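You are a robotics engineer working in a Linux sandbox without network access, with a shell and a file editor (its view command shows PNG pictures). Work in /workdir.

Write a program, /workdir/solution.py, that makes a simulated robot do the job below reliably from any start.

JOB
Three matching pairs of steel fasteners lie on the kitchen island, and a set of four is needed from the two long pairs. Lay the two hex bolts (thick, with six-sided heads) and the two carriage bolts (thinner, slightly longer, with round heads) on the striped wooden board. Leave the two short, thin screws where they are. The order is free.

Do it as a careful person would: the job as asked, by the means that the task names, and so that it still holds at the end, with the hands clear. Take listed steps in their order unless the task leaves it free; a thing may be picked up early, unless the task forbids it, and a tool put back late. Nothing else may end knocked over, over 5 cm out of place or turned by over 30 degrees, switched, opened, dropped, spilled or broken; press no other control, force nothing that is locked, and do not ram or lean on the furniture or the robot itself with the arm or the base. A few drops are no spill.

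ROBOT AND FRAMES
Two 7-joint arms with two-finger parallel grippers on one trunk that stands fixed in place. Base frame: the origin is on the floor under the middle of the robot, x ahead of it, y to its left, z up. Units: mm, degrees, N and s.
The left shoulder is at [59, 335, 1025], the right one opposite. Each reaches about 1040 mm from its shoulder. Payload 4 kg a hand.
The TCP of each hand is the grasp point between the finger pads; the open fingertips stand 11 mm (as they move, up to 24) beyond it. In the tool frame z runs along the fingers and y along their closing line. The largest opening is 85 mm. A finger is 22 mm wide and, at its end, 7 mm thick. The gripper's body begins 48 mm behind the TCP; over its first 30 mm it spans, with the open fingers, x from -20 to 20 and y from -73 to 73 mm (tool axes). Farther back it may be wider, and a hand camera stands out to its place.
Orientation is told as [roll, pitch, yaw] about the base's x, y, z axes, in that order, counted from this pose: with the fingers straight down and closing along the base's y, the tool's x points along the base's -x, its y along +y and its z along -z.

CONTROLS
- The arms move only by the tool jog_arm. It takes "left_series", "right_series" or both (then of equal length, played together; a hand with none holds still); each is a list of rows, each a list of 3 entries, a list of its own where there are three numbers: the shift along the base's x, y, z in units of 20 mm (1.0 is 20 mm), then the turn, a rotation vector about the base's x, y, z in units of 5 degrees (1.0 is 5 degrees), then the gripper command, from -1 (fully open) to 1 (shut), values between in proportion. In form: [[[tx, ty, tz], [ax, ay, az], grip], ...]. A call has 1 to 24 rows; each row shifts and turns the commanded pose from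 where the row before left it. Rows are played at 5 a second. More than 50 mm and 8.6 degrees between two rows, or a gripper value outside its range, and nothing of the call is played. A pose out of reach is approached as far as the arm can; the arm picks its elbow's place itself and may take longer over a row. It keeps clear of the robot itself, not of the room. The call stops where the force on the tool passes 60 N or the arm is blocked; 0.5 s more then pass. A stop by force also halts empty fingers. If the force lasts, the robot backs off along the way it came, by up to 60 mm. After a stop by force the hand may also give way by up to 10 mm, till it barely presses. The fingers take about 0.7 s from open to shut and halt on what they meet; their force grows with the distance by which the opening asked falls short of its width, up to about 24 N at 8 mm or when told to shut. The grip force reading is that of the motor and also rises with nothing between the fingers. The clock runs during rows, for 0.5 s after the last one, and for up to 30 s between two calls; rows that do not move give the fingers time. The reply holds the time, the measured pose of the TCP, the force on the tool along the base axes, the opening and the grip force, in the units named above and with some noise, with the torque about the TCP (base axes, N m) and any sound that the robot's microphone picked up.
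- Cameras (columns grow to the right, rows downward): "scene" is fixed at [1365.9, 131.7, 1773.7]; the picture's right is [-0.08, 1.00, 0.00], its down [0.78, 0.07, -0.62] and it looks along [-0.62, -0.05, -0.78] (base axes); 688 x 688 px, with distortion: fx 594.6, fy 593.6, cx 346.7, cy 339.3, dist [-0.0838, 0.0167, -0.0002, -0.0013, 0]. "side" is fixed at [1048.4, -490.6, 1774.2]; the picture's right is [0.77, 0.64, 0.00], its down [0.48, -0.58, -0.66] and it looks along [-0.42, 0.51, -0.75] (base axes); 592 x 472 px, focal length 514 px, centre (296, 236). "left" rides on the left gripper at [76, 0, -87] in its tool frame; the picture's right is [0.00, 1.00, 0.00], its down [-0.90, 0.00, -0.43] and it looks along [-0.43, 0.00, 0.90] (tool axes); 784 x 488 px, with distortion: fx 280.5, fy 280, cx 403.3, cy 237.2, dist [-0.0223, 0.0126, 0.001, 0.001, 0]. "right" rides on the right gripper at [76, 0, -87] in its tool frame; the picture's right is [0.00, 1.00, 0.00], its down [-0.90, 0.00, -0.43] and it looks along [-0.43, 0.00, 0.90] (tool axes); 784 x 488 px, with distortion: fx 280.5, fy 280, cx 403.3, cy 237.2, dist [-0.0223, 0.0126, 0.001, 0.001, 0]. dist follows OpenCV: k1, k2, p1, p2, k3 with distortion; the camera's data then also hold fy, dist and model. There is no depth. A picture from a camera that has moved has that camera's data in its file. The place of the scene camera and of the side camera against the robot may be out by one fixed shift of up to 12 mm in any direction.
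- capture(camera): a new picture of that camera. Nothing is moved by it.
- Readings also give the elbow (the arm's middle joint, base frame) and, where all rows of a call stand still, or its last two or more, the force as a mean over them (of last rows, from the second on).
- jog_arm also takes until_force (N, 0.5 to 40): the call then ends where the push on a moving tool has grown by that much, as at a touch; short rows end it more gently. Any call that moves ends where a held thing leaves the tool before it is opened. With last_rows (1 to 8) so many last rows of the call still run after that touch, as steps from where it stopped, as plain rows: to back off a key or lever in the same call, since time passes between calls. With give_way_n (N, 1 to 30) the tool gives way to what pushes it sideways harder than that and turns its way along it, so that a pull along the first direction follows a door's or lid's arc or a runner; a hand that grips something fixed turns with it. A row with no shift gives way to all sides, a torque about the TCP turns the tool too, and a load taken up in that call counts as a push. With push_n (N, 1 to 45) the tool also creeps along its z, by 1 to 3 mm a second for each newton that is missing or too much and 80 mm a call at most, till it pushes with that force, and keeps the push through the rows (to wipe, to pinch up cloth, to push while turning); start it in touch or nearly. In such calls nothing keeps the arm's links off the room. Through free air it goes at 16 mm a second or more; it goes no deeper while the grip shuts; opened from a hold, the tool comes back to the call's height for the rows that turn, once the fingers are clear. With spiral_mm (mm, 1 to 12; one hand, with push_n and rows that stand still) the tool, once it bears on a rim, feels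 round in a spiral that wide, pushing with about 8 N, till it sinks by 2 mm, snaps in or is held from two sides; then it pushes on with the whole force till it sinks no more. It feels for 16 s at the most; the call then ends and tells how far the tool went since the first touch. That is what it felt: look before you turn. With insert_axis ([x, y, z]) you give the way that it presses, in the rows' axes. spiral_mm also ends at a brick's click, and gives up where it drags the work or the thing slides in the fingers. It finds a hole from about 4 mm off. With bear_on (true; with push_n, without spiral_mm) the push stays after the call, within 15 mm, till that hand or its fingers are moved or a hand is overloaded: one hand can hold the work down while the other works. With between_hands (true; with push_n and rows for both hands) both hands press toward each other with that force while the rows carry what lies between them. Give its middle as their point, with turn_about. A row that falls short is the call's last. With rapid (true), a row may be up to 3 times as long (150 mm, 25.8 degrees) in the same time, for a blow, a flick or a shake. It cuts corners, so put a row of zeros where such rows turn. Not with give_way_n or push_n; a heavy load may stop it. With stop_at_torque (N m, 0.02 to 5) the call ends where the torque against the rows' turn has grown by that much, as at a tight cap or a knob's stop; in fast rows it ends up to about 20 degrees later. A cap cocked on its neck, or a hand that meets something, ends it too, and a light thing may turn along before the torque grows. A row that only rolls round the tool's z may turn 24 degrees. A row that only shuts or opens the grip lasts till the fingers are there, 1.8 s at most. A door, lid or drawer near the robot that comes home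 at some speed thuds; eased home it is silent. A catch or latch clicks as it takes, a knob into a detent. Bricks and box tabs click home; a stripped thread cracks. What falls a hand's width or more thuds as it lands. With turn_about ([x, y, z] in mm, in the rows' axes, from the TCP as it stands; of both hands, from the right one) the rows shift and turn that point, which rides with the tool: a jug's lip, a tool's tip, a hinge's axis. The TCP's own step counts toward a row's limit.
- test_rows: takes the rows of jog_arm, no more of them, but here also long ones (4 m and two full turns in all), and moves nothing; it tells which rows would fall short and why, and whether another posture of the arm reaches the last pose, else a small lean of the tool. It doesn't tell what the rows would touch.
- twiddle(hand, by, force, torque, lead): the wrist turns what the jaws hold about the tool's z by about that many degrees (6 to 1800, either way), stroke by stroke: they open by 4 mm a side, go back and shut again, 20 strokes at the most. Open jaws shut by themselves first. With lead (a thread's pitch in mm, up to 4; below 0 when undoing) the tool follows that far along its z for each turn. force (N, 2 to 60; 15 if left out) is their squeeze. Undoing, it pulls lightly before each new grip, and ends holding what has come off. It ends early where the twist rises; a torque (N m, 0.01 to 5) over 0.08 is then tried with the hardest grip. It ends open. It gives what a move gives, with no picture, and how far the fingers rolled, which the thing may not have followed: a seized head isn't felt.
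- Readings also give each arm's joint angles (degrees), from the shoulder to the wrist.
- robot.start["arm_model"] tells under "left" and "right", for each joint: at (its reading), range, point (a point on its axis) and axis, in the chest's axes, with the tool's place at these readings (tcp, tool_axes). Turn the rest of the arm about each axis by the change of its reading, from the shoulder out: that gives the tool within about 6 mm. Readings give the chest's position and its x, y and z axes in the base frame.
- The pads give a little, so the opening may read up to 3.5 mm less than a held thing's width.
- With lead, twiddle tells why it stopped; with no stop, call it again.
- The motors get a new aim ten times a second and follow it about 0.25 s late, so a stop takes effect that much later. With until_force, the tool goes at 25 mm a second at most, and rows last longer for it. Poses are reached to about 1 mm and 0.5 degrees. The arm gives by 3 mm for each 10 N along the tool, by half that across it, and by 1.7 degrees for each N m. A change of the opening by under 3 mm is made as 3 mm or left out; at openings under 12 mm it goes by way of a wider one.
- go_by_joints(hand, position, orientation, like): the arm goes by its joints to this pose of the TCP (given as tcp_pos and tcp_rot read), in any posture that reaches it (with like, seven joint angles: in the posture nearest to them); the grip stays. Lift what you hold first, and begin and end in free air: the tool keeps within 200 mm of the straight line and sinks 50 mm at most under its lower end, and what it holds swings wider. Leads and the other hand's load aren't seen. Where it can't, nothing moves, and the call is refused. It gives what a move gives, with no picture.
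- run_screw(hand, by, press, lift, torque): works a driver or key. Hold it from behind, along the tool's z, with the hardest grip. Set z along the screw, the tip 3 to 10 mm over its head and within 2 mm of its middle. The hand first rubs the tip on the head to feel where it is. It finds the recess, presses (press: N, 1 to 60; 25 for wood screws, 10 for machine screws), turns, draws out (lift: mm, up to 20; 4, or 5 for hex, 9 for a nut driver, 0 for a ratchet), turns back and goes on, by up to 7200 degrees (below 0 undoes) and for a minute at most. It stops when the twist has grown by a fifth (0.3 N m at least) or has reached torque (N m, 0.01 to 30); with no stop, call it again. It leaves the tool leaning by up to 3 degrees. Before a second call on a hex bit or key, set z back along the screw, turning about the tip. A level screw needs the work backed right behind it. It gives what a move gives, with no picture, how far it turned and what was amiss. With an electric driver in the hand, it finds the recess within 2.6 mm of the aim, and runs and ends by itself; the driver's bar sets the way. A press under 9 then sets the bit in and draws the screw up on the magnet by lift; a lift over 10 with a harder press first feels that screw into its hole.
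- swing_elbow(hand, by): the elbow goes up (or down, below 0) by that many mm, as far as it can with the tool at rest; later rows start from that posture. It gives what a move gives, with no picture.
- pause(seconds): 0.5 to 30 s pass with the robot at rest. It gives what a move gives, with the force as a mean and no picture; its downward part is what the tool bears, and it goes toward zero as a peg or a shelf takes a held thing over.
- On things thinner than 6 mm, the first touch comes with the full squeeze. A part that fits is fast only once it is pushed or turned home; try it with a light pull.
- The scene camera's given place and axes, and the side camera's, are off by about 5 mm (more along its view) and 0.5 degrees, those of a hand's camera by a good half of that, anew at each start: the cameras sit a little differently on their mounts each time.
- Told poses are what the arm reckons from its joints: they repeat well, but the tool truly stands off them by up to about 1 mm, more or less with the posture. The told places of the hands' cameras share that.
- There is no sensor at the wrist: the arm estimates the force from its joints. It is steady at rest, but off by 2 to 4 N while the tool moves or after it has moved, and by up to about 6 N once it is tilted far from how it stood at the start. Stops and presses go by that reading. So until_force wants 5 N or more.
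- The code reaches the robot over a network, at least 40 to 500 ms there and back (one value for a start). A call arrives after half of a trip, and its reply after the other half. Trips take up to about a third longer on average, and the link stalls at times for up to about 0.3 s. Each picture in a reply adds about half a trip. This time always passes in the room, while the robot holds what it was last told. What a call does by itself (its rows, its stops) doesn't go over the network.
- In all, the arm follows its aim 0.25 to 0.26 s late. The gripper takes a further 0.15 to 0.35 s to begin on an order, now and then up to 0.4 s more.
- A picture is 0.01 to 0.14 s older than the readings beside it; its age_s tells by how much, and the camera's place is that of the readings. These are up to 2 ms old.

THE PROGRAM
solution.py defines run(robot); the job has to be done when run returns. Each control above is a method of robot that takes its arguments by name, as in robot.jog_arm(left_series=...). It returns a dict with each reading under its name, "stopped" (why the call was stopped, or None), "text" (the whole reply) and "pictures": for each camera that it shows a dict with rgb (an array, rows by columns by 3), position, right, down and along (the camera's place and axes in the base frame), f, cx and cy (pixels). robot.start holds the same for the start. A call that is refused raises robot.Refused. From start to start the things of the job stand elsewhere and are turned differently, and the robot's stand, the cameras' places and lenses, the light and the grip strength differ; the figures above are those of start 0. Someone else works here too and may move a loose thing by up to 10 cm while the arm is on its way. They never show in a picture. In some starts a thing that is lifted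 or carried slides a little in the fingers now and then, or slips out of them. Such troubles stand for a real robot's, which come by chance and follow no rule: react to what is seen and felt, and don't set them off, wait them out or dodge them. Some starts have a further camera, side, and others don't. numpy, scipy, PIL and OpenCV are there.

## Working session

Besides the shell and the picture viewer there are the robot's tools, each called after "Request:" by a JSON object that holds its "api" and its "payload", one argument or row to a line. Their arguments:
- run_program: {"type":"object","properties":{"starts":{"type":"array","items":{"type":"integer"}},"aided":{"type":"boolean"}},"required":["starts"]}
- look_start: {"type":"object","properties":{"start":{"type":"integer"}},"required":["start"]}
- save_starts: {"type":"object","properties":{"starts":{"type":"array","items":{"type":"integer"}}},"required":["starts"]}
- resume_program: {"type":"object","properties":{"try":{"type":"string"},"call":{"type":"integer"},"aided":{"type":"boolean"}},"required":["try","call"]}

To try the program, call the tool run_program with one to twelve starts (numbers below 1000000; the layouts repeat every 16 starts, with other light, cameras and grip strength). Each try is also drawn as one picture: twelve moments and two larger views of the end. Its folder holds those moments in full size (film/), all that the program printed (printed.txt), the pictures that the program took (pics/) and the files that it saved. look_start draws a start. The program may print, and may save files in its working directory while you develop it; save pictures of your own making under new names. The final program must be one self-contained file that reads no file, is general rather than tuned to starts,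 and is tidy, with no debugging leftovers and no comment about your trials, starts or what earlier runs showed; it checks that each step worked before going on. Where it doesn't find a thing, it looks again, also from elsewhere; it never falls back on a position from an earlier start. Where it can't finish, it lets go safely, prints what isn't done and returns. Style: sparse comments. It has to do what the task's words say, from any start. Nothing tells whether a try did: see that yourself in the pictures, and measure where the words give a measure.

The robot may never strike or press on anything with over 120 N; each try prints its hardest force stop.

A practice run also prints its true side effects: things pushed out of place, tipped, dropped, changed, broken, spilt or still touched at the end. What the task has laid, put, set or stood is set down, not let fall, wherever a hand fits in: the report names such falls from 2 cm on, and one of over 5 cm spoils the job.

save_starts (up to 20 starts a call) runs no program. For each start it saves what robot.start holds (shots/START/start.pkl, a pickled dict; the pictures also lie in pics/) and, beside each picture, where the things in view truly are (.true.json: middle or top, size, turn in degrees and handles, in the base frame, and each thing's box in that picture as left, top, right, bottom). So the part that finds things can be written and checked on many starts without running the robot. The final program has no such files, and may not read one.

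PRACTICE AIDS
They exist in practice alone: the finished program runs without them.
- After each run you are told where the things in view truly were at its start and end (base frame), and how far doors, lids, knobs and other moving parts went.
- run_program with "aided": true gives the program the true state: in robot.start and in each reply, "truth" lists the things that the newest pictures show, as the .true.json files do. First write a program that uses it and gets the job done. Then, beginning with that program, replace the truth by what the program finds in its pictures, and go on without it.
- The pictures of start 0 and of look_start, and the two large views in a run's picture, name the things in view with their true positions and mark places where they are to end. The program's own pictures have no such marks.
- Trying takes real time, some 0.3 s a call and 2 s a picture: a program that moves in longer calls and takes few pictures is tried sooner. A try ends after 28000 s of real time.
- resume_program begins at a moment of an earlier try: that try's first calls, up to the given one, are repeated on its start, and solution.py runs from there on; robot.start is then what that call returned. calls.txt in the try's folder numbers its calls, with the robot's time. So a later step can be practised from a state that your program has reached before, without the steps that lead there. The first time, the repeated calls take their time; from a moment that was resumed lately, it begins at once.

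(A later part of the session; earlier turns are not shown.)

Request:
{"api": "run_program", "payload": {
  "starts": [30008,30009,30010,30011,30012,30013,30014,30015,30016,30018,30021,30022]
}}

```text
start 30008: the program ran to its end; ended at 241 s after 130 calls; force stops 0; side effects: none; picture: runs/023_start30008/film.png
truly, at the start (base frame, mm): hex bolt middle [640.0, -374.0, 909.0], turned 27.0 degrees; striped board middle [824.0, -51.0, 912.0], turned 95.0 degrees; hex bolt middle [633.0, -238.0, 909.0], turned 161.0 degrees; carriage bolt middle [559.0, 281.0, 907.0], turned -141.0 degrees; carriage bolt middle [883.0, 258.0, 907.0], turned 10.0 degrees; machine screw middle [591.0, -2.0, 905.0], turned 0.0 degrees; machine screw middle [592.0, -152.0, 905.0], turned 40.0 degrees
truly, at the end (base frame, mm): hex bolt middle [715.0, -15.0, 931.0], turned 26.0 degrees; striped board middle [824.0, -51.0, 912.0], turned 95.0 degrees; hex bolt middle [786.0, -53.0, 933.0], turned 111.0 degrees; carriage bolt middle [865.0, -5.0, 931.0], turned -112.0 degrees; carriage bolt middle [831.0, -91.0, 930.0], turned 37.0 degrees; machine screw middle [592.0, -152.0, 905.0], turned 40.0 degrees
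truly, parts that move: island left drawer slides from 0 (shut) to 280 (open) mm: 0 at the start, 0 to 0 on the way, 0 at the end; island right drawer slides from 0 (shut) to 280 (open) mm: 0 at the start, 0 to 0 on the way, 0 at the end
A bolt wasn't lifted or slipped in the lift; looking for it again.
A bolt wasn't lifted or slipped in the lift; looking for it again.
A bolt slipped on the way or found no place; looking for it again.
Done: the four long bolts lie on the board.

start 30009: the program ran to its end; ended at 184 s after 86 calls; force stops 0; side effects: none; picture: runs/023_start30009/film.png
truly, at the start (base frame, mm): hex bolt middle [648.0, -390.0, 909.0], turned -173.0 degrees; striped board middle [778.0, 0.0, 912.0], turned 2.0 degrees; hex bolt middle [638.0, -253.0, 909.0], turned -74.0 degrees; carriage bolt middle [601.0, 403.0, 907.0], turned 13.0 degrees; carriage bolt middle [727.0, 318.0, 907.0], turned 161.0 degrees; machine screw middle [569.0, -152.0, 905.0], turned 40.0 degrees; machine screw middle [568.0, -2.0, 905.0], turned 0.0 degrees
truly, at the end (base frame, mm): hex bolt middle [754.0, -98.0, 933.0], turned 109.0 degrees; striped board middle [778.0, 0.0, 912.0], turned 2.0 degrees; hex bolt middle [752.0, -13.0, 933.0], turned -65.0 degrees; carriage bolt middle [776.0, 112.0, 931.0], turned 72.0 degrees; carriage bolt middle [736.0, 55.0, 931.0], turned 68.0 degrees; machine screw middle [569.0, -152.0, 905.0], turned 40.0 degrees
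truly, parts that move: island right drawer slides from 0 (shut) to 280 (open) mm: 0 at the start, 0 to 0 on the way, 0 at the end; island left drawer slides from 0 (shut) to 280 (open) mm: 0 at the start, 0 to 0 on the way, 0 at the end
Done: the four long bolts lie on the board.

start 30010: the program ran to its end; ended at 211 s after 108 calls; force stops 0; side effects: none; picture: runs/023_start30010/film.png
truly, at the start (base frame, mm): hex bolt middle [749.0, -443.0, 909.0], turned -139.0 degrees; striped board middle [810.0, 65.0, 912.0], turned 2.0 degrees; hex bolt middle [847.0, -398.0, 909.0], turned 135.0 degrees; carriage bolt middle [867.0, 477.0, 907.0], turned 173.0 degrees; carriage bolt middle [909.0, 347.0, 907.0], turned -5.0 degrees; machine screw middle [600.0, 63.0, 905.0], turned 0.0 degrees; machine screw middle [601.0, -87.0, 905.0], turned 40.0 degrees
truly, at the end (base frame, mm): hex bolt middle [783.0, -36.0, 933.0], turned -68.0 degrees; striped board middle [810.0, 65.0, 912.0], turned 2.0 degrees; hex bolt middle [754.0, 79.0, 933.0], turned 145.0 degrees; carriage bolt middle [781.0, 145.0, 931.0], turned 74.0 degrees; carriage bolt middle [810.0, 64.0, 931.0], turned -19.0 degrees
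truly, parts that move: island right drawer slides from 0 (shut) to 280 (open) mm: 0 at the start, 0 to 0 on the way, 0 at the end; island left drawer slides from 0 (shut) to 280 (open) mm: 0 at the start, 0 to 0 on the way, 0 at the end
Done: the four long bolts lie on the board.

start 30011: the program ran to its end; ended at 203 s after 107 calls; force stops 0; side effects: none; picture: runs/023_start30011/film.png
truly, at the start (base frame, mm): hex bolt middle [586.0, -353.0, 909.0], turned -120.0 degrees; striped board middle [831.0, 31.0, 912.0], turned 3.0 degrees; hex bolt middle [721.0, -394.0, 909.0], turned 172.0 degrees; carriage bolt middle [645.0, 373.0, 907.0], turned 128.0 degrees; carriage bolt middle [782.0, 398.0, 907.0], turned 135.0 degrees; machine screw middle [600.0, 46.0, 905.0], turned 0.0 degrees; machine screw middle [601.0, -104.0, 905.0], turned 40.0 degrees
truly, at the end (base frame, mm): hex bolt middle [793.0, -52.0, 933.0], turned -69.0 degrees; striped board middle [831.0, 31.0, 912.0], turned 3.0 degrees; hex bolt middle [877.0, -78.0, 933.0], turned -72.0 degrees; carriage bolt middle [790.0, 44.0, 931.0], turned 68.0 degrees; carriage bolt middle [788.0, 114.0, 931.0], turned 73.0 degrees
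truly, parts that move: island right drawer slides from 0 (shut) to 280 (open) mm: 0 at the start, 0 to 0 on the way, 0 at the end; island left drawer slides from 0 (shut) to 280 (open) mm: 0 at the start, 0 to 0 on the way, 0 at the end
A bolt slipped on the way or found no place; looking for it again.
Done: the four long bolts lie on the board.

start 30012: the program ran to its end; ended at 180 s after 91 calls; force stops 0; side effects: none; picture: runs/023_start30012/film.png
truly, at the start (base frame, mm): hex bolt middle [843.0, -275.0, 909.0], turned -155.0 degrees; striped board middle [780.0, 60.0, 912.0], turned -1.0 degrees; hex bolt middle [690.0, -434.0, 909.0], turned 170.0 degrees; carriage bolt middle [564.0, 358.0, 907.0], turned 82.0 degrees; carriage bolt middle [667.0, 327.0, 907.0], turned -54.0 degrees; machine screw middle [588.0, -202.0, 905.0], turned 40.0 degrees; machine screw middle [587.0, -52.0, 905.0], turned 0.0 degrees
truly, at the end (base frame, mm): hex bolt middle [793.0, -11.0, 933.0], turned -66.0 degrees; striped board middle [780.0, 60.0, 912.0], turned -1.0 degrees; hex bolt middle [810.0, 101.0, 933.0], turned 120.0 degrees; carriage bolt middle [740.0, 61.0, 931.0], turned 68.0 degrees; carriage bolt middle [740.0, 160.0, 931.0], turned -105.0 degrees; machine screw middle [588.0, -202.0, 905.0], turned 40.0 degrees
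truly, parts that move: island right drawer slides from 0 (shut) to 280 (open) mm: 0 at the start, 0 to 0 on the way, 0 at the end; island left drawer slides from 0 (shut) to 280 (open) mm: 0 at the start, 0 to 0 on the way, 0 at the end
Done: the four long bolts lie on the board.

start 30013: the program ran to its end; ended at 208 s after 91 calls; force stops 0; side effects: none; picture: runs/023_start30013/film.png
truly, at the start (base frame, mm): hex bolt middle [862.0, 405.0, 909.0], turned 36.0 degrees; striped board middle [692.0, 118.0, 912.0], turned 139.0 degrees; hex bolt middle [920.0, 436.0, 909.0], turned -26.0 degrees; carriage bolt middle [466.0, -222.0, 907.0], turned 140.0 degrees; carriage bolt middle [470.0, -314.0, 907.0], turned 31.0 degrees; island right drawer middle [560.0, -41.0, 767.0], slid to 0.0 (shut 0.0, open 280.0)
truly, at the end (base frame, mm): hex bolt middle [691.0, 115.0, 933.0], turned 71.0 degrees; striped board middle [692.0, 118.0, 912.0], turned 139.0 degrees; hex bolt middle [776.0, 152.0, 933.0], turned -16.0 degrees; carriage bolt middle [594.0, 70.0, 931.0], turned 127.0 degrees; carriage bolt middle [655.0, 36.0, 931.0], turned 121.0 degrees
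truly, parts that move: island right drawer slides from 0 (shut) to 280 (open) mm: 0 at the start, 0 to 0 on the way, 0 at the end; island left drawer slides from 0 (shut) to 280 (open) mm: 0 at the start, 0 to 0 on the way, 0 at the end
Done: the four long bolts lie on the board.

start 30014: the program ran to its end; ended at 223 s after 103 calls; force stops 0; side effects: none; picture: runs/023_start30014/film.png
truly, at the start (base frame, mm): hex bolt middle [585.0, 448.0, 909.0], turned -77.0 degrees; striped board middle [469.0, 677.0, 912.0], turned 47.0 degrees; hex bolt middle [672.0, 335.0, 909.0], turned 109.0 degrees; carriage bolt middle [26.0, 799.0, 907.0], turned -80.0 degrees; carriage bolt middle [279.0, 1017.0, 907.0], turned -48.0 degrees; machine screw middle [322.0, 527.0, 905.0], turned 45.0 degrees; machine screw middle [428.0, 422.0, 905.0], turned 85.0 degrees
truly, at the end (base frame, mm): hex bolt middle [471.0, 679.0, 933.0], turned -50.0 degrees; striped board middle [469.0, 677.0, 912.0], turned 47.0 degrees; hex bolt middle [521.0, 629.0, 933.0], turned 123.0 degrees; carriage bolt middle [532.0, 561.0, 931.0], turned -64.0 degrees; carriage bolt middle [417.0, 724.0, 931.0], turned -43.0 degrees; machine screw middle [428.0, 422.0, 905.0], turned 85.0 degrees; machine screw middle [322.0, 527.0, 905.0], turned 45.0 degrees
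truly, parts that move: island right drawer slides from 0 (shut) to 280 (open) mm: 0 at the start, 0 to 0 on the way, 0 at the end; island left drawer slides from 0 (shut) to 280 (open) mm: 0 at the start, 0 to 0 on the way, 0 at the end
A bolt slipped on the way or found no place; looking for it again.
Done: the four long bolts lie on the board.

start 30015: the program ran to its end; ended at 202 s after 88 calls; force stops 0; side effects: none; picture: runs/023_start30015/film.png
truly, at the start (base frame, mm): hex bolt middle [845.0, -388.0, 909.0], turned -179.0 degrees; striped board middle [801.0, 50.0, 912.0], turned 2.0 degrees; hex bolt middle [920.0, -256.0, 909.0], turned 24.0 degrees; carriage bolt middle [704.0, 373.0, 907.0], turned 3.0 degrees; carriage bolt middle [794.0, 388.0, 907.0], turned -140.0 degrees; machine screw middle [591.0, 48.0, 905.0], turned 0.0 degrees; machine screw middle [592.0, -102.0, 905.0], turned 40.0 degrees
truly, at the end (base frame, mm): hex bolt middle [848.0, -45.0, 933.0], turned -161.0 degrees; striped board middle [801.0, 50.0, 912.0], turned 2.0 degrees; hex bolt middle [842.0, 81.0, 933.0], turned 28.0 degrees; carriage bolt middle [773.0, 64.0, 931.0], turned -111.0 degrees; carriage bolt middle [762.0, -6.0, 931.0], turned -116.0 degrees
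truly, parts that move: island right drawer slides from 0 (shut) to 280 (open) mm: 0 at the start, 0 to 0 on the way, 0 at the end; island left drawer slides from 0 (shut) to 280 (open) mm: 0 at the start, 0 to 0 on the way, 0 at the end
Done: the four long bolts lie on the board.

start 30016: the program ran to its end; ended at 182 s after 88 calls; force stops 0; side effects: none; picture: runs/023_start30016/film.png
truly, at the start (base frame, mm): hex bolt middle [658.0, -320.0, 909.0], turned 94.0 degrees; striped board middle [941.0, 0.0, 912.0], turned 2.0 degrees; hex bolt middle [773.0, -266.0, 909.0], turned -132.0 degrees; carriage bolt middle [739.0, 431.0, 907.0], turned -103.0 degrees; carriage bolt middle [890.0, 251.0, 907.0], turned 91.0 degrees; machine screw middle [732.0, -152.0, 905.0], turned 40.0 degrees; machine screw middle [731.0, -2.0, 905.0], turned 0.0 degrees
truly, at the end (base frame, mm): hex bolt middle [902.0, -101.0, 933.0], turned 106.0 degrees; striped board middle [941.0, 0.0, 912.0], turned 2.0 degrees; hex bolt middle [872.0, -43.0, 933.0], turned -70.0 degrees; carriage bolt middle [901.0, 10.0, 931.0], turned -112.0 degrees; carriage bolt middle [896.0, 79.0, 931.0], turned 73.0 degrees
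truly, parts that move: island right drawer slides from 0 (shut) to 280 (open) mm: 0 at the start, 0 to 0 on the way, 0 at the end; island left drawer slides from 0 (shut) to 280 (open) mm: 0 at the start, 0 to 0 on the way, 0 at the end
Done: the four long bolts lie on the board.

start 30018: the program ran to its end; ended at 213 s after 104 calls; force stops 0; side effects: none; picture: runs/023_start30018/film.png
truly, at the start (base frame, mm): hex bolt middle [693.0, -445.0, 909.0], turned -45.0 degrees; striped board middle [806.0, 89.0, 912.0], turned -5.0 degrees; hex bolt middle [803.0, -171.0, 909.0], turned -147.0 degrees; carriage bolt middle [627.0, 413.0, 907.0], turned -11.0 degrees; carriage bolt middle [617.0, 219.0, 907.0], turned -30.0 degrees; machine screw middle [577.0, -102.0, 905.0], turned 40.0 degrees; machine screw middle [576.0, 48.0, 905.0], turned 0.0 degrees
truly, at the end (base frame, mm): hex bolt middle [758.0, -4.0, 933.0], turned -64.0 degrees; striped board middle [806.0, 89.0, 912.0], turned -5.0 degrees; hex bolt middle [846.0, 45.0, 933.0], turned -64.0 degrees; carriage bolt middle [772.0, 192.0, 931.0], turned -101.0 degrees; carriage bolt middle [779.0, 93.0, 930.0], turned -106.0 degrees; machine screw middle [577.0, -102.0, 905.0], turned 40.0 degrees
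truly, parts that move: island right drawer slides from 0 (shut) to 280 (open) mm: 0 at the start, 0 to 0 on the way, 0 at the end; island left drawer slides from 0 (shut) to 280 (open) mm: 0 at the start, 0 to 0 on the way, 0 at the end
A bolt wasn't lifted or slipped in the lift; looking for it again.
Done: the four long bolts lie on the board.

start 30021: the program ran to its end; ended at 166 s after 88 calls; force stops 0; side effects: none; picture: runs/023_start30021/film.png
truly, at the start (base frame, mm): hex bolt middle [513.0, -265.0, 909.0], turned 168.0 degrees; striped board middle [777.0, 30.0, 912.0], turned -90.0 degrees; hex bolt middle [746.0, -395.0, 909.0], turned 106.0 degrees; carriage bolt middle [780.0, 225.0, 907.0], turned 147.0 degrees; carriage bolt middle [727.0, 374.0, 907.0], turned -63.0 degrees; machine screw middle [556.0, -52.0, 905.0], turned 0.0 degrees
truly, at the end (base frame, mm): hex bolt middle [676.0, -11.0, 933.0], turned 117.0 degrees; striped board middle [777.0, 30.0, 912.0], turned -90.0 degrees; hex bolt middle [860.0, -14.0, 933.0], turned 112.0 degrees; carriage bolt middle [776.0, 29.0, 931.0], turned 67.0 degrees; carriage bolt middle [678.0, 73.0, 931.0], turned -113.0 degrees; machine screw middle [557.0, -202.0, 905.0], turned 40.0 degrees
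truly, parts that move: island right drawer slides from 0 (shut) to 280 (open) mm: 0 at the start, 0 to 0 on the way, 0 at the end; island left drawer slides from 0 (shut) to 280 (open) mm: 0 at the start, 0 to 0 on the way, 0 at the end
Done: the four long bolts lie on the board.

start 30022: the program ran to its end; ended at 216 s after 117 calls; force stops 0; side effects: none; picture: runs/023_start30022/film.png
truly, at the start (base frame, mm): hex bolt middle [700.0, -511.0, 909.0], turned 1.0 degrees; striped board middle [810.0, 2.0, 912.0], turned 2.0 degrees; hex bolt middle [629.0, -322.0, 909.0], turned -34.0 degrees; carriage bolt middle [630.0, 92.0, 907.0], turned 42.0 degrees; carriage bolt middle [879.0, 290.0, 907.0], turned -171.0 degrees; machine screw middle [600.0, 0.0, 905.0], turned 0.0 degrees; machine screw middle [601.0, -150.0, 905.0], turned 40.0 degrees
truly, at the end (base frame, mm): hex bolt middle [786.0, 46.0, 933.0], turned 117.0 degrees; striped board middle [810.0, 2.0, 912.0], turned 2.0 degrees; hex bolt middle [783.0, -27.0, 933.0], turned -67.0 degrees; carriage bolt middle [764.0, 115.0, 931.0], turned 74.0 degrees; carriage bolt middle [840.0, -83.0, 931.0], turned -117.0 degrees; machine screw middle [601.0, -150.0, 905.0], turned 40.0 degrees
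A bolt slipped on the way or found no place; looking for it again.
A bolt slipped on the way or found no place; looking for it again.
A bolt wasn't lifted or slipped in the lift; looking for it again.
Done: the four long bolts lie on the board.
```

```bash
cd /workdir && md5sum solution.py runs/023_start30022/solution.py && grep -l "^A bolt" runs/02[23]_*/printed.txt | wc -l && cat runs/02[23]_*/printed.txt | sort | uniq -c
```

```text
cbc98ca6b0336f4e9c45eb06e2f6842b  solution.py
cbc98ca6b0336f4e9c45eb06e2f6842b  runs/023_start30022/solution.py
9
      9 A bolt slipped on the way or found no place; looking for it again.
      7 A bolt wasn't lifted or slipped in the lift; looking for it again.
     24 Done: the four long bolts lie on the board.
```

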